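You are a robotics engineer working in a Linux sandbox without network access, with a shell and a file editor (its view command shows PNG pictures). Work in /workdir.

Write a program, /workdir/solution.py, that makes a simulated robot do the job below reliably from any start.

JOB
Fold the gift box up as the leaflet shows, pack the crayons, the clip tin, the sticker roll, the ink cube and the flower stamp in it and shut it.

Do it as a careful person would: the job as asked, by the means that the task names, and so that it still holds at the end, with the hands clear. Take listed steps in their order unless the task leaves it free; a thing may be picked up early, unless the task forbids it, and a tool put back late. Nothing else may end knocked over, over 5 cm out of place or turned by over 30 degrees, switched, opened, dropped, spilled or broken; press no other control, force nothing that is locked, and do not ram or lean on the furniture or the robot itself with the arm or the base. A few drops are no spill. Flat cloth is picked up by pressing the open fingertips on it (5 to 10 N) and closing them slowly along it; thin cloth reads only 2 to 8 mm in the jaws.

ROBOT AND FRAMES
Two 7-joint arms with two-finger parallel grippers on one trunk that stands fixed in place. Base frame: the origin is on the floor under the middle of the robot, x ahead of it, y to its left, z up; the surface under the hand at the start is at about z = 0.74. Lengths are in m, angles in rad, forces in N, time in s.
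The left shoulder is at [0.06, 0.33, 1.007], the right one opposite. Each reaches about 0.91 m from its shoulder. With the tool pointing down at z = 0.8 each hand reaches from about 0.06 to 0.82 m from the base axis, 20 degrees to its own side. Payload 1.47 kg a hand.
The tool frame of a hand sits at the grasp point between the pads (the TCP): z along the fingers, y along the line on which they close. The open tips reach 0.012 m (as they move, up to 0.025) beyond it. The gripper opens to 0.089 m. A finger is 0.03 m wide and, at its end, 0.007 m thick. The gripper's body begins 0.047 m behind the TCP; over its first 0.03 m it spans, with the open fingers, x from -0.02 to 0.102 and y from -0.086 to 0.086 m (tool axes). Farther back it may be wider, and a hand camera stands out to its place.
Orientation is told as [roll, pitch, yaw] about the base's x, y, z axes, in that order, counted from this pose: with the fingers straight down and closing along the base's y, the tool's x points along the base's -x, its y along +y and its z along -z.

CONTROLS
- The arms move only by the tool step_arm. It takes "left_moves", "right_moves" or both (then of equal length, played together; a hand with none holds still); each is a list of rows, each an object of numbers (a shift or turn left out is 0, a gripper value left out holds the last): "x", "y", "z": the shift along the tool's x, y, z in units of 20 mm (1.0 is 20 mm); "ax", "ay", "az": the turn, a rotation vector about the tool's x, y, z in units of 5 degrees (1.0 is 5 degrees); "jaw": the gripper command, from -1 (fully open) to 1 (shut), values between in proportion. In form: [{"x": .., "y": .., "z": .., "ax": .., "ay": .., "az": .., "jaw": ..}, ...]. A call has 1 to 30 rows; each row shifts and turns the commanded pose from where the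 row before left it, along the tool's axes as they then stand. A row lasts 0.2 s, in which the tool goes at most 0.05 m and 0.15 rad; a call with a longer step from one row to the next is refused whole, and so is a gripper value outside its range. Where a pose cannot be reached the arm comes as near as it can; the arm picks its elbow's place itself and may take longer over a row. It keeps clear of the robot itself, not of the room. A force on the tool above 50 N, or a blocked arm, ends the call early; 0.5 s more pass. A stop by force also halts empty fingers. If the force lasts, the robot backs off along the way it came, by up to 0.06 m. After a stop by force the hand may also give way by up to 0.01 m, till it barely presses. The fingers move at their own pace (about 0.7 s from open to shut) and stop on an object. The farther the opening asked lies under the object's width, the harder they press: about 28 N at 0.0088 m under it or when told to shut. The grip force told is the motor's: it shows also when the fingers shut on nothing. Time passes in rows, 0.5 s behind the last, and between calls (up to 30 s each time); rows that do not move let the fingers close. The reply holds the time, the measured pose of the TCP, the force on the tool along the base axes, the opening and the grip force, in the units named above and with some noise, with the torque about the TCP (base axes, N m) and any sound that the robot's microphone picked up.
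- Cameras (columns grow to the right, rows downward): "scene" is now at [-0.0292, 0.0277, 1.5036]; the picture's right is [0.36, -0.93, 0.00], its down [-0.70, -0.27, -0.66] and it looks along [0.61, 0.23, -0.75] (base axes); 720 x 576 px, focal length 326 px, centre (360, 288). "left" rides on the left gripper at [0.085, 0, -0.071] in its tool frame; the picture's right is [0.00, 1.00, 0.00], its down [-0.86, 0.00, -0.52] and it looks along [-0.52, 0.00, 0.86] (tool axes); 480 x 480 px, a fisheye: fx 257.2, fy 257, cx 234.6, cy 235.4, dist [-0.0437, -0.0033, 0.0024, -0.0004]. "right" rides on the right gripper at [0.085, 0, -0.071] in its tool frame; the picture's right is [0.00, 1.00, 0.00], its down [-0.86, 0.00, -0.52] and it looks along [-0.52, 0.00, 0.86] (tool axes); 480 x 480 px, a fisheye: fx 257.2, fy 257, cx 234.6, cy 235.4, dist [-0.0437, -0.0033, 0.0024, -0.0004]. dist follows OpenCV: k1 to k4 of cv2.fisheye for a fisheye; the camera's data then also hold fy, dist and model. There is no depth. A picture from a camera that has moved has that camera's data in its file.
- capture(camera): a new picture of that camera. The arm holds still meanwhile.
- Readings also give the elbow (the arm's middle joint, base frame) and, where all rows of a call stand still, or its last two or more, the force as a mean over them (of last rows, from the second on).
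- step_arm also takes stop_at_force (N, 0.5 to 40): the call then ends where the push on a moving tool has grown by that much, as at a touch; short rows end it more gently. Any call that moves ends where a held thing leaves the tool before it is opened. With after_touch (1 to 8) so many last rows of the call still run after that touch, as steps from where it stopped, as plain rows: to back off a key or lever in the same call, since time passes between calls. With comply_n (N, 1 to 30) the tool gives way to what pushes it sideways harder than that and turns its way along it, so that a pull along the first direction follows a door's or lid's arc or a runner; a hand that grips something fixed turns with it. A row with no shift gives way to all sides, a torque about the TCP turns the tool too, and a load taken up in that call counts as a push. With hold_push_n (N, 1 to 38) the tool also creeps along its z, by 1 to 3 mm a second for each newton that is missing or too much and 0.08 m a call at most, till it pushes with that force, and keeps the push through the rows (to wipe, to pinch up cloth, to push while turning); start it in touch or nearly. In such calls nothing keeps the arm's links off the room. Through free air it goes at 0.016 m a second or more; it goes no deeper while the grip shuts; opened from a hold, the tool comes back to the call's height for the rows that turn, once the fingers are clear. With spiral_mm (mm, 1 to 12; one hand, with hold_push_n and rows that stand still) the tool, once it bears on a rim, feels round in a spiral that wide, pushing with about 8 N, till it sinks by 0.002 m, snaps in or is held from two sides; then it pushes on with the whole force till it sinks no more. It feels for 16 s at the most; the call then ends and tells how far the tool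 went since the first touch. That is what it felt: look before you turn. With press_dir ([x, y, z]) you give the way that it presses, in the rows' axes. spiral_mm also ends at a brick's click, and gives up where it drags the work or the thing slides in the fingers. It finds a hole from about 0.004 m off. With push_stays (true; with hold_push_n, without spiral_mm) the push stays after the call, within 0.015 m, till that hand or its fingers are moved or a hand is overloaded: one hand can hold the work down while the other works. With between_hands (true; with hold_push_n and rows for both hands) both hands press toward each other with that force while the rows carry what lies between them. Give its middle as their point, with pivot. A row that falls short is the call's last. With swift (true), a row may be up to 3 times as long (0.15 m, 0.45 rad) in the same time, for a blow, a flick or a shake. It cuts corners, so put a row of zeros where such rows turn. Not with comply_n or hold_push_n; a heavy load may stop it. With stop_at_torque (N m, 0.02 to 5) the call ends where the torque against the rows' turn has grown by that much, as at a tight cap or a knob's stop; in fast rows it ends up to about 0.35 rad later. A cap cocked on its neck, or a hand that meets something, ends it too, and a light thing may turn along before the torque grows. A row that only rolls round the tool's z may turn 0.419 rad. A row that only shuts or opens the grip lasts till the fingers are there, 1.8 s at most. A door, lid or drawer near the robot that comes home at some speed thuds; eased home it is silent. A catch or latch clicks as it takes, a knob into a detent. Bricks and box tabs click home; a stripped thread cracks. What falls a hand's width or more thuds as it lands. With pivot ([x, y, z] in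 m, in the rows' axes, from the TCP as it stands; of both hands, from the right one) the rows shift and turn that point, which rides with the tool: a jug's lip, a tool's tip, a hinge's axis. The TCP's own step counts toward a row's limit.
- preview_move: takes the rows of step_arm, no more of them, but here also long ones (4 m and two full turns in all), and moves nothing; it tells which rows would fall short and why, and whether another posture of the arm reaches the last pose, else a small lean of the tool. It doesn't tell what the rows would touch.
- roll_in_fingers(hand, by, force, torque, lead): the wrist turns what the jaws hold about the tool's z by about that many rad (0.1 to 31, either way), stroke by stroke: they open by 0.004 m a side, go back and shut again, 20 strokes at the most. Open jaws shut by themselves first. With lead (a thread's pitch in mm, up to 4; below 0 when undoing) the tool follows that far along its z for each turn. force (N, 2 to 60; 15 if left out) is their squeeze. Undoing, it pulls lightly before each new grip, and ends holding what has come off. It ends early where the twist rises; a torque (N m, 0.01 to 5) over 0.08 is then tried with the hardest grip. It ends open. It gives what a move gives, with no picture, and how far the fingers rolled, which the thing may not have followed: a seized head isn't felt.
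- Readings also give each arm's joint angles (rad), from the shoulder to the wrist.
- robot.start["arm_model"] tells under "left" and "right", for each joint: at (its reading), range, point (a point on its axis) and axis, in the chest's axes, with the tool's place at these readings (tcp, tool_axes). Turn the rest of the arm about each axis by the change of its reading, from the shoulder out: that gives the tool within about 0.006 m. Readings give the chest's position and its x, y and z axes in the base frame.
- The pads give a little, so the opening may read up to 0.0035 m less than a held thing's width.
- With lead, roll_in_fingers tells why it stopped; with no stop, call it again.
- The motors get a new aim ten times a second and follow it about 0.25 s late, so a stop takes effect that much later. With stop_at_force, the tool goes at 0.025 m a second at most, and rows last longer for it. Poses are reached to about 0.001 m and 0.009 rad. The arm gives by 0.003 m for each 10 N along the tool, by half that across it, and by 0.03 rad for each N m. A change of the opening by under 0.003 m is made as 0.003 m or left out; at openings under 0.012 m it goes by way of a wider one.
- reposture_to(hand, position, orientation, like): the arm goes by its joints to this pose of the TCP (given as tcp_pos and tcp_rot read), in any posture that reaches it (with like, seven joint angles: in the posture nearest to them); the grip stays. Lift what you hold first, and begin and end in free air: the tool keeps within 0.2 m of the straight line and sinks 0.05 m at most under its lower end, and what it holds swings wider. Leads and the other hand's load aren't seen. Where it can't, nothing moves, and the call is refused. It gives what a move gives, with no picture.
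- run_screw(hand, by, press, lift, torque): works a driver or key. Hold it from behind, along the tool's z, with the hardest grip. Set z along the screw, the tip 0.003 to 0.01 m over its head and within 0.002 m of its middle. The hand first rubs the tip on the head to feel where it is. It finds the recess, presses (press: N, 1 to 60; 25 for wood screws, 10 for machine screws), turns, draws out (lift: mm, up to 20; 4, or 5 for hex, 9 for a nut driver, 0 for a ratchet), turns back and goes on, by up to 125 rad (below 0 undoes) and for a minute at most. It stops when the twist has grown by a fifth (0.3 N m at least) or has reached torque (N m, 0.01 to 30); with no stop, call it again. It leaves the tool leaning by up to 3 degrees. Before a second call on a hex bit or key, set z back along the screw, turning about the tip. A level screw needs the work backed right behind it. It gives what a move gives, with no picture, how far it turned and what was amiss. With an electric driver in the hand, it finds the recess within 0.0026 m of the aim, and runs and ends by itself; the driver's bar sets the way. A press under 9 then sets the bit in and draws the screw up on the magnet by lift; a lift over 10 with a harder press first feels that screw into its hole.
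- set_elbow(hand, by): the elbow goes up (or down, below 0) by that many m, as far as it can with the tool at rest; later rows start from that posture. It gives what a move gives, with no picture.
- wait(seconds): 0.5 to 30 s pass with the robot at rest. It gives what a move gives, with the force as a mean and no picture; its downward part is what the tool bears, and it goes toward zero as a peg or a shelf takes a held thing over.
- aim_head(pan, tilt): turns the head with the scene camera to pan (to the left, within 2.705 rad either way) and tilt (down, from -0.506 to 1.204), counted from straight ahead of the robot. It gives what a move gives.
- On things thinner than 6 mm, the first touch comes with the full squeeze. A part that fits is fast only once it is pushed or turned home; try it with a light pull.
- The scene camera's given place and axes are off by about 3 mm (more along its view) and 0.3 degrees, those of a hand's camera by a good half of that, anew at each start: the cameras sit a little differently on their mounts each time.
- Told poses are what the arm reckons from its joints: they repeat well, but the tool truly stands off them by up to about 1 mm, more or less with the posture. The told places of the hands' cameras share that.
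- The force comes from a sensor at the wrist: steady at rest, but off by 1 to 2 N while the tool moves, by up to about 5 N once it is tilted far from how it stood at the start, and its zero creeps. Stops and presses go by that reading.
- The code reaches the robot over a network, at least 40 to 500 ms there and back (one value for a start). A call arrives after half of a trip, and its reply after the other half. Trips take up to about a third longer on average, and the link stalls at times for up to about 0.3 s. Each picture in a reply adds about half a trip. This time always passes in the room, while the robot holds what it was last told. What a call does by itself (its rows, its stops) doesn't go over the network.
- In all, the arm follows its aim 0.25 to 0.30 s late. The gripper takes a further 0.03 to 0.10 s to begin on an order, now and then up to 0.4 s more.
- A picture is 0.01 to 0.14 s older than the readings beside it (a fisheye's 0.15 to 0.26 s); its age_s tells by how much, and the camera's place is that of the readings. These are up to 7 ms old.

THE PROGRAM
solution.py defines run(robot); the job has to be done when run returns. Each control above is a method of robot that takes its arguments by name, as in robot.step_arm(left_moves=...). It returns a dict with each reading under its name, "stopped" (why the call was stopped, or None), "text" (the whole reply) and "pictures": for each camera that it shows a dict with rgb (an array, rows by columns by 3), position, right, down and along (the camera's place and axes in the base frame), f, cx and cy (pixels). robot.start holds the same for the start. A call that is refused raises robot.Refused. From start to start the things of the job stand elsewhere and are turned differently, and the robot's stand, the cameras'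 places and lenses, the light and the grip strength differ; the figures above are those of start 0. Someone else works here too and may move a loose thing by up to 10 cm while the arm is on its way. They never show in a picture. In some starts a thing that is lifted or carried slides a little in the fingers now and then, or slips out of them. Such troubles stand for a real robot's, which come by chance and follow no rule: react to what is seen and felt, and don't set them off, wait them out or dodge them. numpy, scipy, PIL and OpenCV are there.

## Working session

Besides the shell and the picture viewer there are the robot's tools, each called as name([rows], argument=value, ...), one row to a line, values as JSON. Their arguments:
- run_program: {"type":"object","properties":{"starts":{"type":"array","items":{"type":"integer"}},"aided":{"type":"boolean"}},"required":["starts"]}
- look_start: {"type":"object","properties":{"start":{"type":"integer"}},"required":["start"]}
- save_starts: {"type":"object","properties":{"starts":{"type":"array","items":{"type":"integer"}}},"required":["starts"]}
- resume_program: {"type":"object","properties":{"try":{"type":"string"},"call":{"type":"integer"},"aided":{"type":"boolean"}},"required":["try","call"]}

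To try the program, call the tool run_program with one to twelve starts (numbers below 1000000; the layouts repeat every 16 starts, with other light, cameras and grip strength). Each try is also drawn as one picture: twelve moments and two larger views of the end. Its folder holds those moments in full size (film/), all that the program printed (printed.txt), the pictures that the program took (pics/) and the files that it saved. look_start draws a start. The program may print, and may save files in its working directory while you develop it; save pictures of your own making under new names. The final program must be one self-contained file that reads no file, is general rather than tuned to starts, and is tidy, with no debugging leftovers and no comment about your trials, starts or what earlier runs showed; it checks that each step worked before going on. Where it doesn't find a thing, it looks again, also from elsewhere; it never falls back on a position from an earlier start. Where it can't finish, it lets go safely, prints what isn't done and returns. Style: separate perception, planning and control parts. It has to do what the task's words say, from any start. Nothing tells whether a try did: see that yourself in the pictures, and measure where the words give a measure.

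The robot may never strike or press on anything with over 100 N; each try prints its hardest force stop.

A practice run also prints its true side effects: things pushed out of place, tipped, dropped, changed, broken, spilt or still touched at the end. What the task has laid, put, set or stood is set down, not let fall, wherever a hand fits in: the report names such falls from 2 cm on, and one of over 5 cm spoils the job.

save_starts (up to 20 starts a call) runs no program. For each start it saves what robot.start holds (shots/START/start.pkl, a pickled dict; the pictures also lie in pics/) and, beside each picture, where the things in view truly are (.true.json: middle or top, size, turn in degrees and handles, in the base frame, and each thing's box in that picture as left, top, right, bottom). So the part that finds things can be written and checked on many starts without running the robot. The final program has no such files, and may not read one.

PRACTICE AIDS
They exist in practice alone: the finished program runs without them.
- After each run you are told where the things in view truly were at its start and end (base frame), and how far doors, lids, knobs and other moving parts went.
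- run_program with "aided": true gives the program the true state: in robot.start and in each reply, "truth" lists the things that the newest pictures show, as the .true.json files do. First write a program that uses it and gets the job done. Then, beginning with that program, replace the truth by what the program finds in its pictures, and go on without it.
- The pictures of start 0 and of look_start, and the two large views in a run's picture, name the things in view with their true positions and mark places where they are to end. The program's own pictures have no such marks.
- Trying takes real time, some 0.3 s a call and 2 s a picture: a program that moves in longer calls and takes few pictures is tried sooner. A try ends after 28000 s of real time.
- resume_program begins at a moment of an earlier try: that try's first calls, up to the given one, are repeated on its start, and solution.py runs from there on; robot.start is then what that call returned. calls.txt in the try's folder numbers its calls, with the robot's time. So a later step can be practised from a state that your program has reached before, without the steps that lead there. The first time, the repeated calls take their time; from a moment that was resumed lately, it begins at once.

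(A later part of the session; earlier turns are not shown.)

View /workdir/tmp/ends.png

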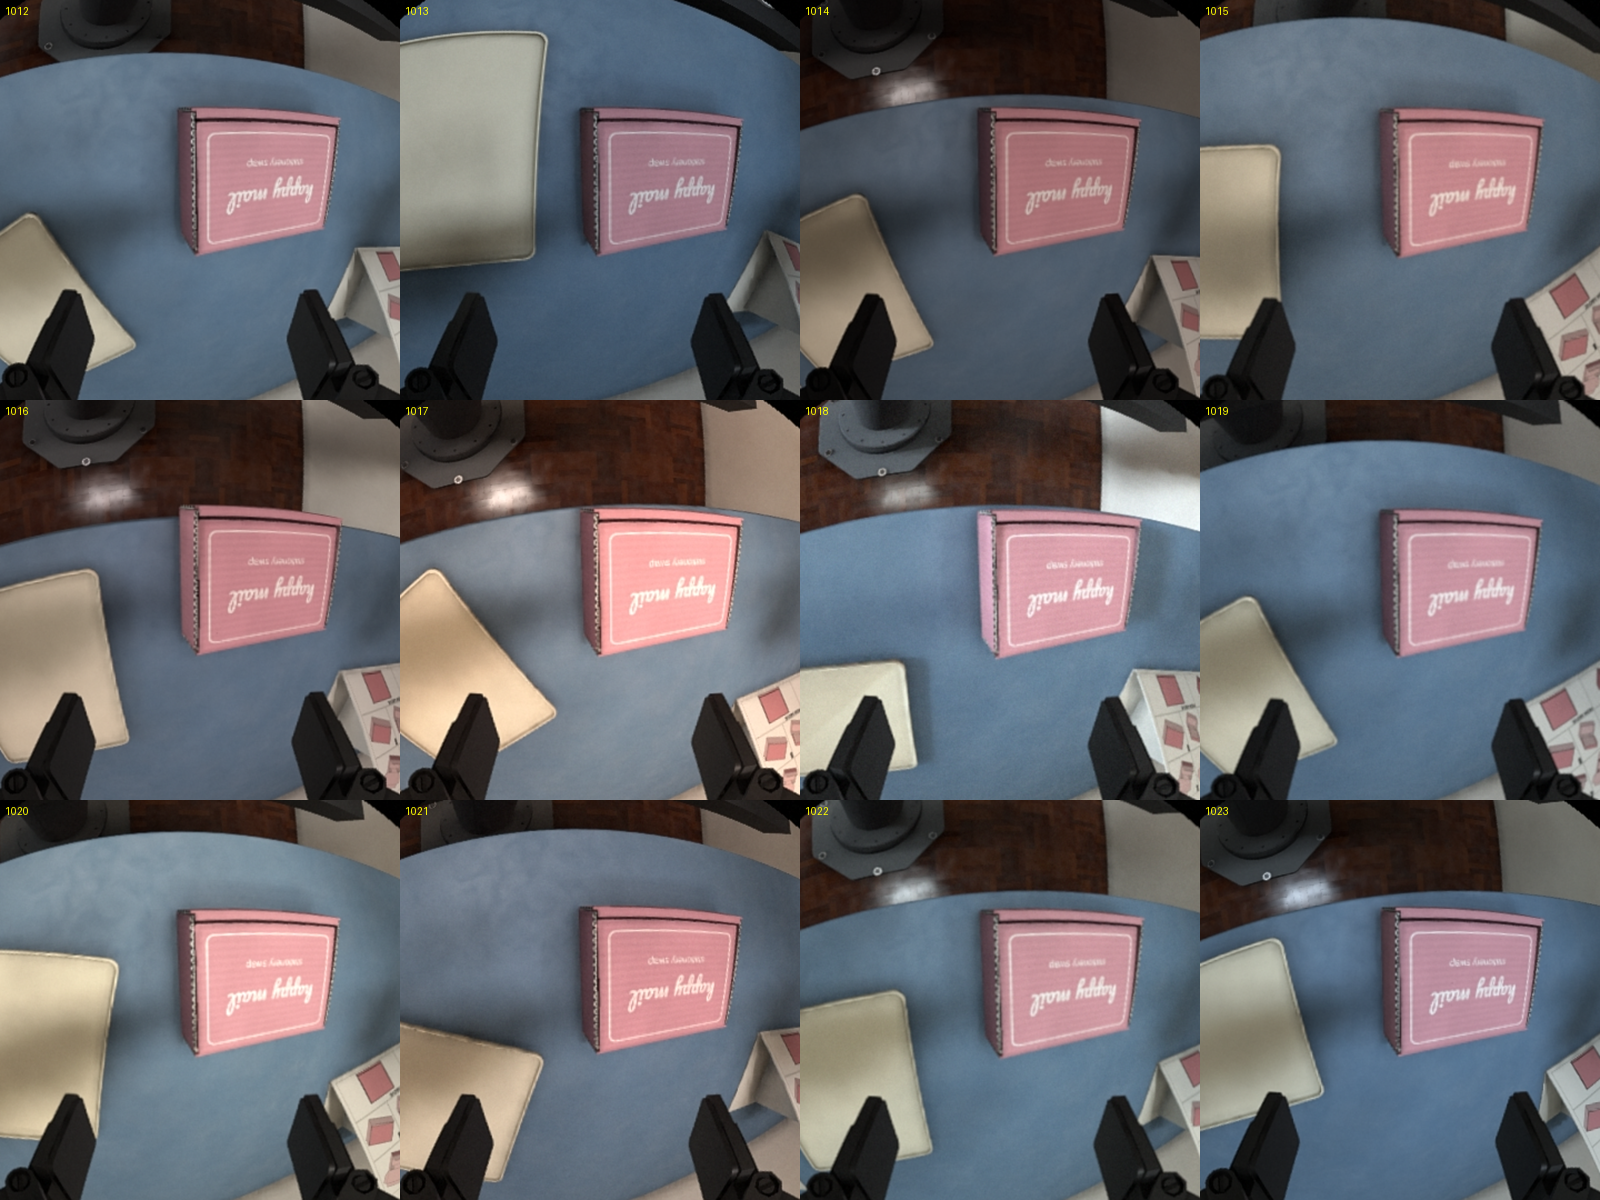

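run_program(starts=[1024,1025,1026,1027,2000,2001,2002,2003,2005,2009,2011,2014])

```text
start 1024: the program ran to its end; ended at 691 s after 298 calls; force stops 0; side effects: none; picture: runs/092_start1024/film.png
truly, at the start (base frame, m): gift box middle [0.524, 0.244, 0.741], turned -111.0 degrees; crayons middle [0.397, -0.052, 0.753], turned 99.0 degrees; gift box inside top [0.525, 0.244, 0.743], turned -111.0 degrees; clip tin middle [0.553, -0.061, 0.753], turned 113.0 degrees; sticker roll middle [0.46, 0.009, 0.753], turned 103.0 degrees; ink cube middle [0.532, 0.027, 0.753], turned 97.0 degrees; flower stamp middle [0.48, -0.078, 0.754], turned 111.0 degrees; gift box right front ear middle [0.394, 0.174, 0.741], turned to -0.0 degrees (shut 90.0, open 0.0); cream goods tray middle [0.47, -0.035, 0.745], turned 103.0 degrees; gift box right side middle [0.482, 0.139, 0.741], turned to 0.0 degrees (shut 90.0, open 0.0); gift box front wall middle [0.437, 0.278, 0.741], turned to -0.0 degrees (shut 90.0, open 0.0); gift box wall top middle [0.414, 0.288, 0.741], turned to -0.0 degrees (shut 90.0, open 0.0); gift box inner wall middle [0.391, 0.296, 0.741], turned to 0.0 degrees (shut 90.0, open 0.0); rag middle [0.527, -0.317, 0.75], its own corners [[0.386, -0.217, 0.741], [0.388, -0.39, 0.744], [0.673, -0.439, 0.741], [0.662, -0.225, 0.741]], 58% lying open; gift box right back ear middle [0.569, 0.106, 0.741], turned to 0.0 degrees (shut 90.0, open 0.0); gift box back wall middle [0.61, 0.21, 0.741], turned to -0.0 degrees (shut 90.0, open 0.0)
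truly, at the end (base frame, m): gift box middle [0.406, 0.245, 0.741], turned -92.0 degrees; crayons middle [0.43, 0.201, 0.752], turned 88.0 degrees; gift box inside top [0.408, 0.245, 0.743], turned -92.0 degrees; clip tin middle [0.431, 0.267, 0.752], turned 27.0 degrees; sticker roll middle [0.38, 0.296, 0.752], turned 101.0 degrees; ink cube middle [0.376, 0.244, 0.752], turned 88.0 degrees; flower stamp middle [0.375, 0.192, 0.753], turned 88.0 degrees; gift box right lid wing middle [0.408, 0.158, 0.766], turned to 91.2 degrees (shut 90.0, open 0.0); gift box right side middle [0.403, 0.153, 0.763], turned to 89.5 degrees (shut 90.0, open 0.0); gift box right back ear middle [0.472, 0.175, 0.763], turned to 89.6 degrees (shut 90.0, open 0.0); gift box right front ear middle [0.336, 0.183, 0.763], turned to 89.5 degrees (shut 90.0, open 0.0); gift box lid middle [0.413, 0.245, 0.782], turned to 94.9 degrees (shut 90.0, open 0.0); gift box wall top middle [0.338, 0.247, 0.785], turned to 84.3 degrees (shut 90.0, open 0.0); gift box inner wall middle [0.342, 0.247, 0.764], turned to 94.7 degrees (shut 90.0, open 0.0); gift box lid flap middle [0.346, 0.247, 0.762], turned to 84.7 degrees (shut 90.0, open 0.0); cream goods tray middle [0.47, -0.035, 0.745], turned 103.0 degrees
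truly, parts that move: gift box right front ear turns from 90 (shut) to 0 (open) degrees: -0 at the start, -57.5 to 157.3 on the way, 89.5 at the end; gift box right side turns from 90 (shut) to 0 (open) degrees: 0 at the start, -0.1 to 154.7 on the way, 89.5 at the end; gift box front wall turns from 90 (shut) to 0 (open) degrees: -0 at the start, -0 to 90.7 on the way, 89.3 at the end; gift box wall top turns from 90 (shut) to 0 (open) degrees: -0 at the start, -0 to 98.1 on the way, 84.3 at the end; gift box inner wall turns from 90 (shut) to 0 (open) degrees: 0 at the start, 0 to 108.8 on the way, 94.7 at the end; gift box right back ear turns from 90 (shut) to 0 (open) degrees: 0 at the start, -57.5 to 163.6 on the way, 89.6 at the end; gift box back wall turns from 90 (shut) to 0 (open) degrees: -0 at the start, -0.6 to 90.6 on the way, 87.2 at the end; gift box left front ear turns from 90 (shut) to 0 (open) degrees: -0 at the start, -70.8 to 158.6 on the way, 89.5 at the end
The box is folded, packed and shut.

start 1025: the program ran to its end; ended at 609 s after 294 calls; force stops 0; side effects: none; picture: runs/092_start1025/film.png
truly, at the start (base frame, m): gift box middle [0.454, 0.232, 0.741], turned -113.0 degrees; crayons middle [0.572, -0.064, 0.753], turned -111.0 degrees; gift box inside top [0.455, 0.232, 0.743], turned -113.0 degrees; clip tin middle [0.443, 0.024, 0.753], turned -97.0 degrees; sticker roll middle [0.487, -0.085, 0.753], turned -107.0 degrees; ink cube middle [0.416, -0.062, 0.753], turned -113.0 degrees; flower stamp middle [0.514, 0.001, 0.754], turned -99.0 degrees; cream goods tray middle [0.501, -0.042, 0.745], turned -107.0 degrees; gift box right back ear middle [0.494, 0.092, 0.741], turned to 0.0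 degrees (shut 90.0, open 0.0); gift box front wall middle [0.368, 0.269, 0.741], turned to -0.0 degrees (shut 90.0, open 0.0); gift box wall top middle [0.345, 0.279, 0.741], turned to -0.0 degrees (shut 90.0, open 0.0); gift box inner wall middle [0.323, 0.289, 0.741], turned to -0.0 degrees (shut 90.0, open 0.0); gift box right lid wing middle [0.582, 0.065, 0.741], turned to 0.0 degrees (shut 90.0, open 0.0); gift box left front ear middle [0.411, 0.374, 0.741], turned to -0.0 degrees (shut 90.0, open 0.0); gift box right front ear middle [0.321, 0.166, 0.741], turned to -0.0 degrees (shut 90.0, open 0.0); gift box right side middle [0.409, 0.128, 0.741], turned to 0.0 degrees (shut 90.0, open 0.0)
truly, at the end (base frame, m): gift box middle [0.384, 0.226, 0.741], turned -95.0 degrees; crayons middle [0.406, 0.181, 0.752], turned -95.0 degrees; gift box inside top [0.386, 0.225, 0.743], turned -95.0 degrees; clip tin middle [0.41, 0.247, 0.752], turned -147.0 degrees; sticker roll middle [0.361, 0.276, 0.752], turned -105.0 degrees; ink cube middle [0.354, 0.219, 0.752], turned -94.0 degrees; flower stamp middle [0.349, 0.172, 0.753], turned 175.0 degrees; gift box right side middle [0.376, 0.134, 0.763], turned to 89.5 degrees (shut 90.0, open 0.0); gift box right lid wing middle [0.38, 0.14, 0.765], turned to 94.0 degrees (shut 90.0, open 0.0); gift box right back ear middle [0.446, 0.152, 0.763], turned to 90.5 degrees (shut 90.0, open 0.0); gift box right front ear middle [0.31, 0.168, 0.763], turned to 89.5 degrees (shut 90.0, open 0.0); gift box lid middle [0.39, 0.225, 0.781], turned to 94.2 degrees (shut 90.0, open 0.0); gift box wall top middle [0.316, 0.232, 0.785], turned to 84.2 degrees (shut 90.0, open 0.0); gift box inner wall middle [0.32, 0.232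, 0.764], turned to 94.8 degrees (shut 90.0, open 0.0); gift box lid flap middle [0.324, 0.231, 0.761], turned to 85.7 degrees (shut 90.0, open 0.0); gift box front wall middle [0.312, 0.232, 0.763], turned to 89.3 degrees (shut 90.0, open 0.0)
truly, parts that move: gift box right back ear turns from 90 (shut) to 0 (open) degrees: 0 at the start, -55.8 to 164.7 on the way, 90.5 at the end; gift box front wall turns from 90 (shut) to 0 (open) degrees: -0 at the start, -0 to 90.7 on the way, 89.3 at the end; gift box wall top turns from 90 (shut) to 0 (open) degrees: -0 at the start, -0 to 98 on the way, 84.2 at the end; gift box inner wall turns from 90 (shut) to 0 (open) degrees: -0 at the start, -0 to 110.1 on the way, 94.8 at the end; gift box right lid wing turns from 90 (shut) to 0 (open) degrees: 0 at the start, 0 to 172 on the way, 94 at the end; gift box left front ear turns from 90 (shut) to 0 (open) degrees: -0 at the start, -74 to 157.5 on the way, 89.5 at the end; gift box right front ear turns from 90 (shut) to 0 (open) degrees: -0 at the start, -55.8 to 158.6 on the way, 89.5 at the end; gift box right side turns from 90 (shut) to 0 (open) degrees: 0 at the start, -0.1 to 154.2 on the way, 89.5 at the end
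The box is folded, packed and shut.

start 1026: the program ran to its end; ended at 722 s after 322 calls; force stops 1, the hardest at 50 N; side effects: none; picture: runs/092_start1026/film.png
truly, at the start (base frame, m): gift box middle [0.474, 0.124, 0.741], turned -68.0 degrees; crayons middle [0.373, -0.141, 0.753], turned 94.0 degrees; gift box inside top [0.476, 0.125, 0.743], turned -68.0 degrees; clip tin middle [0.528, -0.165, 0.753], turned 108.0 degrees; sticker roll middle [0.441, -0.086, 0.753], turned 98.0 degrees; ink cube middle [0.515, -0.076, 0.753], turned 92.0 degrees; flower stamp middle [0.453, -0.175, 0.754], turned 106.0 degrees; gift box left back ear middle [0.518, 0.264, 0.741], turned to 0.0 degrees (shut 90.0, open 0.0); gift box left side middle [0.432, 0.229, 0.741], turned to 0.0 degrees (shut 90.0, open 0.0); gift box back wall middle [0.561, 0.159, 0.741], turned to -0.0 degrees (shut 90.0, open 0.0); cream goods tray middle [0.447, -0.131, 0.745], turned 98.0 degrees; rag middle [0.477, -0.417, 0.75], its own corners [[0.336, -0.317, 0.741], [0.338, -0.49, 0.744], [0.623, -0.539, 0.741], [0.612, -0.325, 0.741]], 58% lying open; gift box left lid wing middle [0.606, 0.289, 0.741], turned to 0.0 degrees (shut 90.0, open 0.0); gift box lid middle [0.642, 0.192, 0.741], turned to 0.0 degrees (shut 90.0, open 0.0); gift box left front ear middle [0.343, 0.193, 0.741], turned to -0.0 degrees (shut 90.0, open 0.0); gift box front wall middle [0.388, 0.089, 0.741], turned to -0.0 degrees (shut 90.0, open 0.0)
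truly, at the end (base frame, m): gift box middle [0.423, 0.108, 0.741], turned -80.0 degrees; crayons middle [0.456, 0.07, 0.752], turned 99.0 degrees; gift box inside top [0.425, 0.108, 0.743], turned -80.0 degrees; clip tin middle [0.443, 0.138, 0.752], turned 65.0 degrees; sticker roll middle [0.387, 0.153, 0.752], turned 100.0 degrees; ink cube middle [0.397, 0.097, 0.752], turned 101.0 degrees; flower stamp middle [0.403, 0.049, 0.753], turned 100.0 degrees; gift box right lid wing middle [0.442, 0.023, 0.766], turned to 90.2 degrees (shut 90.0, open 0.0); gift box right side middle [0.438, 0.018, 0.763], turned to 89.5 degrees (shut 90.0, open 0.0); gift box right back ear middle [0.502, 0.053, 0.763], turned to 89.4 degrees (shut 90.0, open 0.0); gift box right front ear middle [0.366, 0.033, 0.763], turned to 89.5 degrees (shut 90.0, open 0.0); cream goods tray middle [0.447, -0.131, 0.745], turned 98.0 degrees; gift box lid middle [0.43, 0.109, 0.782], turned to 94.9 degrees (shut 90.0, open 0.0); gift box wall top middle [0.355, 0.096, 0.785], turned to 83.8 degrees (shut 90.0, open 0.0); gift box inner wall middle [0.359, 0.097, 0.764], turned to 95.2 degrees (shut 90.0, open 0.0); gift box lid flap middle [0.364, 0.098, 0.762], turned to 84.7 degrees (shut 90.0, open 0.0)
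truly, parts that move: gift box left back ear turns from 90 (shut) to 0 (open) degrees: 0 at the start, -68.4 to 167.5 on the way, 89.4 at the end; gift box left side turns from 90 (shut) to 0 (open) degrees: 0 at the start, -0.1 to 157.8 on the way, 89.5 at the end; gift box back wall turns from 90 (shut) to 0 (open) degrees: -0 at the start, -0.1 to 90.6 on the way, 87.4 at the end; gift box left lid wing turns from 90 (shut) to 0 (open) degrees: 0 at the start, -0.5 to 169 on the way, 90.5 at the end; gift box lid turns from 90 (shut) to 0 (open) degrees: 0 at the start, -0.3 to 94.9 on the way, 94.9 at the end; gift box left front ear turns from 90 (shut) to 0 (open) degrees: -0 at the start, -68.5 to 157.5 on the way, 89.5 at the end; gift box front wall turns from 90 (shut) to 0 (open) degrees: -0 at the start, -0 to 90.8 on the way, 89.3 at the end; gift box right side turns from 90 (shut) to 0 (open) degrees: 0 at the start, -0.1 to 156.5 on the way, 89.5 at the end
Trouble while trying to fold the left ears in: stopped in row 18 (right hand): the force on the tool passed its limit at 50 N (the readings are from after the stop); the commanded pose is now the measured one.
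The box is folded, packed and shut.

start 1027: the program ran to its end; ended at 723 s after 313 calls; force stops 0; side effects: none; picture: runs/092_start1027/film.png
truly, at the start (base frame, m): gift box middle [0.494, 0.227, 0.741], turned -86.0 degrees; crayons middle [0.5, -0.138, 0.753], turned -173.0 degrees; gift box inside top [0.495, 0.227, 0.743], turned -86.0 degrees; clip tin middle [0.515, 0.017, 0.753], turned -159.0 degrees; sticker roll middle [0.442, -0.073, 0.753], turned -169.0 degrees; ink cube middle [0.427, 0.0, 0.753], turned -175.0 degrees; flower stamp middle [0.53, -0.056, 0.754], turned -161.0 degrees; gift box front wall middle [0.401, 0.221, 0.741], turned to -0.0 degrees (shut 90.0, open 0.0); gift box wall top middle [0.376, 0.219, 0.741], turned to -0.0 degrees (shut 90.0, open 0.0); gift box inner wall middle [0.351, 0.218, 0.741], turned to 0.0 degrees (shut 90.0, open 0.0); gift box right side middle [0.501, 0.114, 0.741], turned to 0.0 degrees (shut 90.0, open 0.0); gift box right front ear middle [0.406, 0.108, 0.741], turned to -0.0 degrees (shut 90.0, open 0.0); gift box left side middle [0.486, 0.34, 0.741], turned to 0.0 degrees (shut 90.0, open 0.0); gift box back wall middle [0.587, 0.233, 0.741], turned to -0.0 degrees (shut 90.0, open 0.0); gift box left front ear middle [0.391, 0.334, 0.741], turned to -0.0 degrees (shut 90.0, open 0.0); cream goods tray middle [0.486, -0.065, 0.745], turned -169.0 degrees
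truly, at the end (base frame, m): gift box middle [0.413, 0.243, 0.741], turned -92.0 degrees; crayons middle [0.437, 0.199, 0.752], turned 88.0 degrees; gift box inside top [0.415, 0.243, 0.743], turned -92.0 degrees; clip tin middle [0.438, 0.266, 0.752], turned 113.0 degrees; sticker roll middle [0.387, 0.293, 0.752], turned -174.0 degrees; ink cube middle [0.384, 0.238, 0.752], turned 178.0 degrees; flower stamp middle [0.381, 0.19, 0.753], turned 178.0 degrees; gift box right lid wing middle [0.414, 0.157, 0.767], turned to 91.7 degrees (shut 90.0, open 0.0); gift box right side middle [0.41, 0.152, 0.763], turned to 89.3 degrees (shut 90.0, open 0.0); gift box right back ear middle [0.479, 0.173, 0.763], turned to 89.7 degrees (shut 90.0, open 0.0); gift box right front ear middle [0.342, 0.182, 0.763], turned to 89.5 degrees (shut 90.0, open 0.0); gift box lid middle [0.42, 0.243, 0.783], turned to 93.9 degrees (shut 90.0, open 0.0); gift box wall top middle [0.345, 0.246, 0.785], turned to 82.9 degrees (shut 90.0, open 0.0); gift box lid flap middle [0.353, 0.246, 0.764], turned to 85.7 degrees (shut 90.0, open 0.0); gift box inner wall middle [0.349, 0.246, 0.764], turned to 96.1 degrees (shut 90.0, open 0.0); gift box front wall middle [0.342, 0.246, 0.763], turned to 89.3 degrees (shut 90.0, open 0.0)
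truly, parts that move: gift box front wall turns from 90 (shut) to 0 (open) degrees: -0 at the start, -0 to 90.9 on the way, 89.3 at the end; gift box wall top turns from 90 (shut) to 0 (open) degrees: -0 at the start, -0 to 97.8 on the way, 82.9 at the end; gift box inner wall turns from 90 (shut) to 0 (open) degrees: 0 at the start, 0 to 110.6 on the way, 96.1 at the end; gift box right side turns from 90 (shut) to 0 (open) degrees: 0 at the start, -0.1 to 151.8 on the way, 89.3 at the end; gift box right front ear turns from 90 (shut) to 0 (open) degrees: -0 at the start, -47.3 to 159.2 on the way, 89.5 at the end; gift box left side turns from 90 (shut) to 0 (open) degrees: 0 at the start, 0 to 158.9 on the way, 89.2 at the end; gift box back wall turns from 90 (shut) to 0 (open) degrees: -0 at the start, -0.2 to 90.6 on the way, 87.5 at the end; gift box left front ear turns from 90 (shut) to 0 (open) degrees: -0 at the start, -72.1 to 160.1 on the way, 89.5 at the end
The box is folded, packed and shut.

start 2000: the program ran to its end; ended at 781 s after 297 calls; force stops 0; side effects: none; picture: runs/092_start2000/film.png
truly, at the start (base frame, m): gift box middle [0.524, 0.244, 0.741], turned -111.0 degrees; crayons middle [0.397, -0.052, 0.753], turned 99.0 degrees; gift box inside top [0.525, 0.244, 0.743], turned -111.0 degrees; clip tin middle [0.553, -0.061, 0.753], turned 113.0 degrees; sticker roll middle [0.46, 0.009, 0.753], turned 103.0 degrees; ink cube middle [0.533, 0.026, 0.753], turned 97.0 degrees; flower stamp middle [0.48, -0.079, 0.754], turned 111.0 degrees; cream goods tray middle [0.47, -0.035, 0.745], turned 103.0 degrees; gift box right front ear middle [0.394, 0.174, 0.741], turned to -0.0 degrees (shut 90.0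, open 0.0); gift box right side middle [0.482, 0.139, 0.741], turned to 0.0 degrees (shut 90.0, open 0.0); gift box front wall middle [0.437, 0.278, 0.741], turned to -0.0 degrees (shut 90.0, open 0.0); gift box wall top middle [0.414, 0.287, 0.741], turned to -0.0 degrees (shut 90.0, open 0.0); gift box inner wall middle [0.391, 0.296, 0.741], turned to 0.0 degrees (shut 90.0, open 0.0); gift box right back ear middle [0.569, 0.105, 0.741], turned to 0.0 degrees (shut 90.0, open 0.0); gift box back wall middle [0.611, 0.21, 0.741], turned to -0.0 degrees (shut 90.0, open 0.0); gift box left front ear middle [0.476, 0.384, 0.741], turned to -0.0 degrees (shut 90.0, open 0.0)
truly, at the end (base frame, m): gift box middle [0.406, 0.248, 0.741], turned -92.0 degrees; crayons middle [0.43, 0.205, 0.752], turned 88.0 degrees; gift box inside top [0.408, 0.248, 0.743], turned -92.0 degrees; clip tin middle [0.431, 0.27, 0.752], turned 62.0 degrees; sticker roll middle [0.379, 0.298, 0.752], turned 105.0 degrees; ink cube middle [0.377, 0.241, 0.752], turned 89.0 degrees; flower stamp middle [0.374, 0.194, 0.753], turned 88.0 degrees; gift box right lid wing middle [0.408, 0.162, 0.766], turned to 94.6 degrees (shut 90.0, open 0.0); gift box right side middle [0.403, 0.156, 0.763], turned to 89.5 degrees (shut 90.0, open 0.0); gift box right back ear middle [0.472, 0.178, 0.763], turned to 90.0 degrees (shut 90.0, open 0.0); gift box right front ear middle [0.336, 0.186, 0.763], turned to 89.5 degrees (shut 90.0, open 0.0); gift box lid middle [0.413, 0.248, 0.782], turned to 94.6 degrees (shut 90.0, open 0.0); gift box wall top middle [0.338, 0.251, 0.785], turned to 85.0 degrees (shut 90.0, open 0.0); gift box inner wall middle [0.342, 0.251, 0.764], turned to 94.0 degrees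 (shut 90.0, open 0.0); gift box lid flap middle [0.346, 0.25, 0.762], turned to 85.0 degrees (shut 90.0, open 0.0); gift box back wall middle [0.479, 0.245, 0.763], turned to 87.5 degrees (shut 90.0, open 0.0)
truly, parts that move: gift box right front ear turns from 90 (shut) to 0 (open) degrees: -0 at the start, -49.8 to 159.6 on the way, 89.5 at the end; gift box right side turns from 90 (shut) to 0 (open) degrees: 0 at the start, -0.1 to 152.5 on the way, 89.5 at the end; gift box front wall turns from 90 (shut) to 0 (open) degrees: -0 at the start, -0 to 90.8 on the way, 89.3 at the end; gift box wall top turns from 90 (shut) to 0 (open) degrees: -0 at the start, -0 to 98 on the way, 85 at the end; gift box inner wall turns from 90 (shut) to 0 (open) degrees: 0 at the start, 0 to 109.6 on the way, 94 at the end; gift box right back ear turns from 90 (shut) to 0 (open) degrees: 0 at the start, -49.8 to 164.1 on the way, 90 at the end; gift box back wall turns from 90 (shut) to 0 (open) degrees: -0 at the start, -0.2 to 90.6 on the way, 87.5 at the end; gift box left front ear turns from 90 (shut) to 0 (open) degrees: -0 at the start, -73.2 to 156.3 on the way, 89.5 at the end
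The box is folded, packed and shut.

start 2001: the program ran to its end; ended at 600 s after 294 calls; force stops 0; side effects: none; picture: runs/092_start2001/film.png
truly, at the start (base frame, m): gift box middle [0.454, 0.232, 0.741], turned -113.0 degrees; crayons middle [0.572, -0.064, 0.753], turned -111.0 degrees; gift box inside top [0.455, 0.232, 0.743], turned -113.0 degrees; clip tin middle [0.443, 0.024, 0.753], turned -97.0 degrees; sticker roll middle [0.487, -0.085, 0.753], turned -107.0 degrees; ink cube middle [0.416, -0.062, 0.753], turned -113.0 degrees; flower stamp middle [0.514, 0.001, 0.754], turned -99.0 degrees; cream goods tray middle [0.501, -0.042, 0.745], turned -107.0 degrees; rag middle [0.527, -0.317, 0.75], its own corners [[0.386, -0.217, 0.741], [0.388, -0.39, 0.744], [0.673, -0.439, 0.741], [0.662, -0.225, 0.741]], 58% lying open; gift box front wall middle [0.368, 0.269, 0.741], turned to -0.0 degrees (shut 90.0, open 0.0); gift box wall top middle [0.345, 0.279, 0.741], turned to -0.0 degrees (shut 90.0, open 0.0); gift box inner wall middle [0.323, 0.289, 0.741], turned to -0.0 degrees (shut 90.0, open 0.0); gift box right back ear middle [0.494, 0.092, 0.741], turned to 0.0 degrees (shut 90.0, open 0.0); gift box right front ear middle [0.321, 0.166, 0.741], turned to -0.0 degrees (shut 90.0, open 0.0); gift box right side middle [0.409, 0.128, 0.741], turned to 0.0 degrees (shut 90.0, open 0.0); gift box left front ear middle [0.411, 0.374, 0.741], turned to -0.0 degrees (shut 90.0, open 0.0)
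truly, at the end (base frame, m): gift box middle [0.39, 0.222, 0.741], turned -95.0 degrees; crayons middle [0.411, 0.177, 0.752], turned -95.0 degrees; gift box inside top [0.391, 0.222, 0.743], turned -95.0 degrees; clip tin middle [0.416, 0.244, 0.752], turned -106.0 degrees; sticker roll middle [0.366, 0.273, 0.752], turned -104.0 degrees; ink cube middle [0.361, 0.217, 0.752], turned -95.0 degrees; flower stamp middle [0.356, 0.17, 0.753], turned 175.0 degrees; gift box right lid wing middle [0.386, 0.135, 0.766], turned to 90.7 degrees (shut 90.0, open 0.0); gift box right side middle [0.381, 0.13, 0.763], turned to 89.3 degrees (shut 90.0, open 0.0); gift box right back ear middle [0.451, 0.149, 0.763], turned to 90.0 degrees (shut 90.0, open 0.0); gift box right front ear middle [0.316, 0.164, 0.763], turned to 89.5 degrees (shut 90.0, open 0.0); gift box lid middle [0.396, 0.221, 0.783], turned to 94.0 degrees (shut 90.0, open 0.0); gift box wall top middle [0.321, 0.228, 0.785], turned to 83.9 degrees (shut 90.0, open 0.0); gift box lid flap middle [0.329, 0.227, 0.764], turned to 85.6 degrees (shut 90.0, open 0.0); gift box inner wall middle [0.325, 0.228, 0.764], turned to 95.1 degrees (shut 90.0, open 0.0); gift box back wall middle [0.462, 0.215, 0.763], turned to 87.5 degrees (shut 90.0, open 0.0)
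truly, parts that move: gift box front wall turns from 90 (shut) to 0 (open) degrees: -0 at the start, -0 to 90.8 on the way, 89.3 at the end; gift box wall top turns from 90 (shut) to 0 (open) degrees: -0 at the start, -0 to 97.8 on the way, 83.9 at the end; gift box inner wall turns from 90 (shut) to 0 (open) degrees: -0 at the start, -0 to 110.3 on the way, 95.1 at the end; gift box right back ear turns from 90 (shut) to 0 (open) degrees: 0 at the start, -57.8 to 163.9 on the way, 90 at the end; gift box right front ear turns from 90 (shut) to 0 (open) degrees: -0 at the start, -57.9 to 158.4 on the way, 89.5 at the end; gift box right side turns from 90 (shut) to 0 (open) degrees: 0 at the start, -0.1 to 154.9 on the way, 89.3 at the end; gift box left front ear turns from 90 (shut) to 0 (open) degrees: -0 at the start, -71.9 to 160 on the way, 89.5 at the end; gift box left side turns from 90 (shut) to 0 (open) degrees: 0 at the start, -0.1 to 158.9 on the way, 89.3 at the end
The box is folded, packed and shut.

start 2002: the program ran to its end; ended at 652 s after 304 calls; force stops 0; side effects: none; picture: runs/092_start2002/film.png
truly, at the start (base frame, m): gift box middle [0.474, 0.124, 0.741], turned -68.0 degrees; crayons middle [0.373, -0.141, 0.753], turned 94.0 degrees; gift box inside top [0.476, 0.125, 0.743], turned -68.0 degrees; clip tin middle [0.528, -0.165, 0.753], turned 108.0 degrees; sticker roll middle [0.441, -0.086, 0.753], turned 98.0 degrees; ink cube middle [0.515, -0.076, 0.753], turned 92.0 degrees; flower stamp middle [0.453, -0.175, 0.754], turned 106.0 degrees; gift box front wall middle [0.388, 0.089, 0.741], turned to -0.0 degrees (shut 90.0, open 0.0); gift box left side middle [0.432, 0.229, 0.741], turned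 to 0.0 degrees (shut 90.0, open 0.0); gift box wall top middle [0.365, 0.08, 0.741], turned to -0.0 degrees (shut 90.0, open 0.0); gift box left front ear middle [0.343, 0.193, 0.741], turned to -0.0 degrees (shut 90.0, open 0.0); gift box inner wall middle [0.342, 0.071, 0.741], turned to 0.0 degrees (shut 90.0, open 0.0); gift box back wall middle [0.561, 0.159, 0.741], turned to -0.0 degrees (shut 90.0, open 0.0); gift box right side middle [0.517, 0.019, 0.741], turned to 0.0 degrees (shut 90.0, open 0.0); gift box left back ear middle [0.518, 0.264, 0.741], turned to 0.0 degrees (shut 90.0, open 0.0); gift box right front ear middle [0.428, -0.016, 0.741], turned to -0.0 degrees (shut 90.0, open 0.0)
truly, at the end (base frame, m): gift box middle [0.415, 0.111, 0.741], turned -80.0 degrees; crayons middle [0.447, 0.073, 0.752], turned 100.0 degrees; gift box inside top [0.417, 0.111, 0.743], turned -80.0 degrees; clip tin middle [0.435, 0.138, 0.752], turned 76.0 degrees; sticker roll middle [0.378, 0.153, 0.752], turned 105.0 degrees; ink cube middle [0.387, 0.102, 0.752], turned 100.0 degrees; flower stamp middle [0.396, 0.051, 0.753], turned 100.0 degrees; gift box right lid wing middle [0.435, 0.026, 0.765], turned to 90.8 degrees (shut 90.0, open 0.0); gift box right side middle [0.431, 0.02, 0.763], turned to 89.5 degrees (shut 90.0, open 0.0); gift box right back ear middle [0.494, 0.056, 0.763], turned to 89.7 degrees (shut 90.0, open 0.0); gift box right front ear middle [0.359, 0.035, 0.763], turned to 89.5 degrees (shut 90.0, open 0.0); cream goods tray middle [0.447, -0.131, 0.745], turned 98.0 degrees; gift box lid middle [0.422, 0.112, 0.782], turned to 95.0 degrees (shut 90.0, open 0.0); gift box wall top middle [0.348, 0.099, 0.785], turned to 85.1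 degrees (shut 90.0, open 0.0); gift box inner wall middle [0.351, 0.1, 0.764], turned to 93.9 degrees (shut 90.0, open 0.0); gift box lid flap middle [0.356, 0.1, 0.762], turned to 84.6 degrees (shut 90.0, open 0.0)
truly, parts that move: gift box front wall turns from 90 (shut) to 0 (open) degrees: -0 at the start, -0 to 90.7 on the way, 89.3 at the end; gift box left side turns from 90 (shut) to 0 (open) degrees: 0 at the start, -0.1 to 158.1 on the way, 89.5 at the end; gift box wall top turns from 90 (shut) to 0 (open) degrees: -0 at the start, -0 to 97.9 on the way, 85.1 at the end; gift box left front ear turns from 90 (shut) to 0 (open) degrees: -0 at the start, -69.5 to 156.8 on the way, 89.5 at the end; gift box inner wall turns from 90 (shut) to 0 (open) degrees: 0 at the start, 0 to 102.3 on the way, 93.9 at the end; gift box back wall turns from 90 (shut) to 0 (open) degrees: -0 at the start, -0.1 to 90.6 on the way, 87.3 at the end; gift box right side turns from 90 (shut) to 0 (open) degrees: 0 at the start, -0.1 to 153.7 on the way, 89.5 at the end; gift box left back ear turns from 90 (shut) to 0 (open) degrees: 0 at the start, -69.5 to 169.1 on the way, 89.7 at the end
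The box is folded, packed and shut.

start 2003: the program ran to its end; ended at 594 s after 295 calls; force stops 0; side effects: none; picture: runs/092_start2003/film.png
truly, at the start (base frame, m): gift box middle [0.494, 0.227, 0.741], turned -86.0 degrees; crayons middle [0.5, -0.139, 0.753], turned -173.0 degrees; gift box inside top [0.495, 0.227, 0.743], turned -86.0 degrees; clip tin middle [0.515, 0.017, 0.753], turned -159.0 degrees; sticker roll middle [0.442, -0.074, 0.753], turned -169.0 degrees; ink cube middle [0.427, 0.0, 0.753], turned -175.0 degrees; flower stamp middle [0.53, -0.056, 0.754], turned -161.0 degrees; gift box front wall middle [0.401, 0.221, 0.741], turned to -0.0 degrees (shut 90.0, open 0.0); gift box wall top middle [0.376, 0.219, 0.741], turned to -0.0 degrees (shut 90.0, open 0.0); gift box right side middle [0.501, 0.114, 0.741], turned to 0.0 degrees (shut 90.0, open 0.0); gift box inner wall middle [0.351, 0.218, 0.741], turned to 0.0 degrees (shut 90.0, open 0.0); gift box back wall middle [0.587, 0.233, 0.741], turned to -0.0 degrees (shut 90.0, open 0.0); gift box right front ear middle [0.406, 0.108, 0.741], turned to -0.0 degrees (shut 90.0, open 0.0); gift box left side middle [0.487, 0.34, 0.741], turned to 0.0 degrees (shut 90.0, open 0.0); gift box left front ear middle [0.392, 0.333, 0.741], turned to -0.0 degrees (shut 90.0, open 0.0); gift box right back ear middle [0.593, 0.12, 0.741], turned to 0.0 degrees (shut 90.0, open 0.0)
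truly, at the end (base frame, m): gift box middle [0.415, 0.239, 0.741], turned -92.0 degrees; crayons middle [0.44, 0.194, 0.752], turned 88.0 degrees; gift box inside top [0.417, 0.239, 0.743], turned -92.0 degrees; clip tin middle [0.442, 0.263, 0.752], turned 141.0 degrees; sticker roll middle [0.388, 0.289, 0.752], turned -163.0 degrees; ink cube middle [0.388, 0.232, 0.752], turned 179.0 degrees; flower stamp middle [0.385, 0.186, 0.753], turned 179.0 degrees; gift box right lid wing middle [0.417, 0.153, 0.766], turned to 90.7 degrees (shut 90.0, open 0.0); gift box right side middle [0.412, 0.148, 0.763], turned to 89.4 degrees (shut 90.0, open 0.0); gift box right back ear middle [0.481, 0.17, 0.763], turned to 89.6 degrees (shut 90.0, open 0.0); gift box right front ear middle [0.345, 0.177, 0.763], turned to 89.5 degrees (shut 90.0, open 0.0); gift box lid middle [0.422, 0.239, 0.782], turned to 94.7 degrees (shut 90.0, open 0.0); gift box wall top middle [0.347, 0.242, 0.785], turned to 83.8 degrees (shut 90.0, open 0.0); gift box inner wall middle [0.351, 0.242, 0.764], turned to 95.2 degrees (shut 90.0, open 0.0); gift box lid flap middle [0.355, 0.241, 0.762], turned to 84.9 degrees (shut 90.0, open 0.0); gift box front wall middle [0.343, 0.242, 0.763], turned to 89.3 degrees (shut 90.0, open 0.0)
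truly, parts that move: gift box front wall turns from 90 (shut) to 0 (open) degrees: -0 at the start, -0 to 90.8 on the way, 89.3 at the end; gift box wall top turns from 90 (shut) to 0 (open) degrees: -0 at the start, -0 to 97.4 on the way, 83.8 at the end; gift box right side turns from 90 (shut) to 0 (open) degrees: 0 at the start, -0.1 to 153.6 on the way, 89.4 at the end; gift box inner wall turns from 90 (shut) to 0 (open) degrees: 0 at the start, 0 to 110.3 on the way, 95.2 at the end; gift box back wall turns from 90 (shut) to 0 (open) degrees: -0 at the start, -0.5 to 90.6 on the way, 87.3 at the end; gift box right front ear turns from 90 (shut) to 0 (open) degrees: -0 at the start, -53.4 to 160.1 on the way, 89.5 at the end; gift box left side turns from 90 (shut) to 0 (open) degrees: 0 at the start, -0.1 to 159.1 on the way, 89.4 at the end; gift box left front ear turns from 90 (shut) to 0 (open) degrees: -0 at the start, -72.7 to 157.8 on the way, 89.5 at the end
The box is folded, packed and shut.

start 2005: the program ran to its end; ended at 643 s after 304 calls; force stops 0; side effects: none; picture: runs/092_start2005/film.png
truly, at the start (base frame, m): gift box middle [0.398, 0.176, 0.741], turned -95.0 degrees; crayons middle [0.459, -0.086, 0.753], turned -97.0 degrees; gift box inside top [0.399, 0.175, 0.743], turned -95.0 degrees; clip tin middle [0.312, -0.033, 0.753], turned -83.0 degrees; sticker roll middle [0.382, -0.127, 0.753], turned -93.0 degrees; ink cube middle [0.307, -0.122, 0.753], turned -99.0 degrees; flower stamp middle [0.387, -0.037, 0.754], turned -85.0 degrees; gift box back wall middle [0.491, 0.168, 0.741], turned to -0.0 degrees (shut 90.0, open 0.0); gift box right back ear middle [0.481, 0.055, 0.741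], turned to 0.0 degrees (shut 90.0, open 0.0); gift box right side middle [0.388, 0.063, 0.741], turned to 0.0 degrees (shut 90.0, open 0.0); gift box lid middle [0.578, 0.161, 0.741], turned to 0.0 degrees (shut 90.0, open 0.0); gift box front wall middle [0.305, 0.183, 0.741], turned to -0.0 degrees (shut 90.0, open 0.0); gift box right lid wing middle [0.573, 0.058, 0.741], turned to 0.0 degrees (shut 90.0, open 0.0); gift box left back ear middle [0.499, 0.28, 0.741], turned to 0.0 degrees (shut 90.0, open 0.0); gift box left side middle [0.407, 0.288, 0.741], turned to 0.0 degrees (shut 90.0, open 0.0); gift box right front ear middle [0.293, 0.071, 0.741], turned to -0.0 degrees (shut 90.0, open 0.0)
truly, at the end (base frame, m): gift box middle [0.414, 0.158, 0.741], turned -86.0 degrees; crayons middle [0.443, 0.117, 0.752], turned -86.0 degrees; gift box inside top [0.416, 0.158, 0.743], turned -86.0 degrees; clip tin middle [0.438, 0.183, 0.752], turned -113.0 degrees; sticker roll middle [0.382, 0.204, 0.752], turned -94.0 degrees; ink cube middle [0.386, 0.149, 0.752], turned -85.0 degrees; flower stamp middle [0.388, 0.102, 0.753], turned -86.0 degrees; gift box right lid wing middle [0.425, 0.072, 0.767], turned to 90.9 degrees (shut 90.0, open 0.0); gift box right side middle [0.421, 0.066, 0.763], turned to 89.3 degrees (shut 90.0, open 0.0); gift box right back ear middle [0.487, 0.096, 0.763], turned to 89.5 degrees (shut 90.0, open 0.0); gift box right front ear middle [0.351, 0.089, 0.763], turned to 89.5 degrees (shut 90.0, open 0.0); cream goods tray middle [0.385, -0.082, 0.745], turned -93.0 degrees; gift box lid middle [0.421, 0.158, 0.783], turned to 93.9 degrees (shut 90.0, open 0.0); gift box wall top middle [0.346, 0.153, 0.785], turned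 to 84.3 degrees (shut 90.0, open 0.0); gift box lid flap middle [0.354, 0.154, 0.764], turned to 85.7 degrees (shut 90.0, open 0.0); gift box inner wall middle [0.35, 0.153, 0.764], turned to 94.7 degrees (shut 90.0, open 0.0)
truly, parts that move: gift box back wall turns from 90 (shut) to 0 (open) degrees: -0 at the start, -0.2 to 90.6 on the way, 87.4 at the end; gift box right back ear turns from 90 (shut) to 0 (open) degrees: 0 at the start, -56.2 to 164.7 on the way, 89.5 at the end; gift box right side turns from 90 (shut) to 0 (open) degrees: 0 at the start, -0.1 to 154.3 on the way, 89.3 at the end; gift box lid turns from 90 (shut) to 0 (open) degrees: 0 at the start, -0.3 to 93.9 on the way, 93.9 at the end; gift box front wall turns from 90 (shut) to 0 (open) degrees: -0 at the start, -0 to 90.8 on the way, 89.3 at the end; gift box right lid wing turns from 90 (shut) to 0 (open) degrees: 0 at the start, -0.3 to 172 on the way, 90.9 at the end; gift box left back ear turns from 90 (shut) to 0 (open) degrees: 0 at the start, -72 to 166.1 on the way, 89.5 at the end; gift box left side turns from 90 (shut) to 0 (open) degrees: 0 at the start, -0.1 to 158.9 on the way, 89.2 at the end
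The box is folded, packed and shut.

start 2009: the program ran to its end; ended at 643 s after 299 calls; force stops 0; side effects: none; picture: runs/092_start2009/film.png
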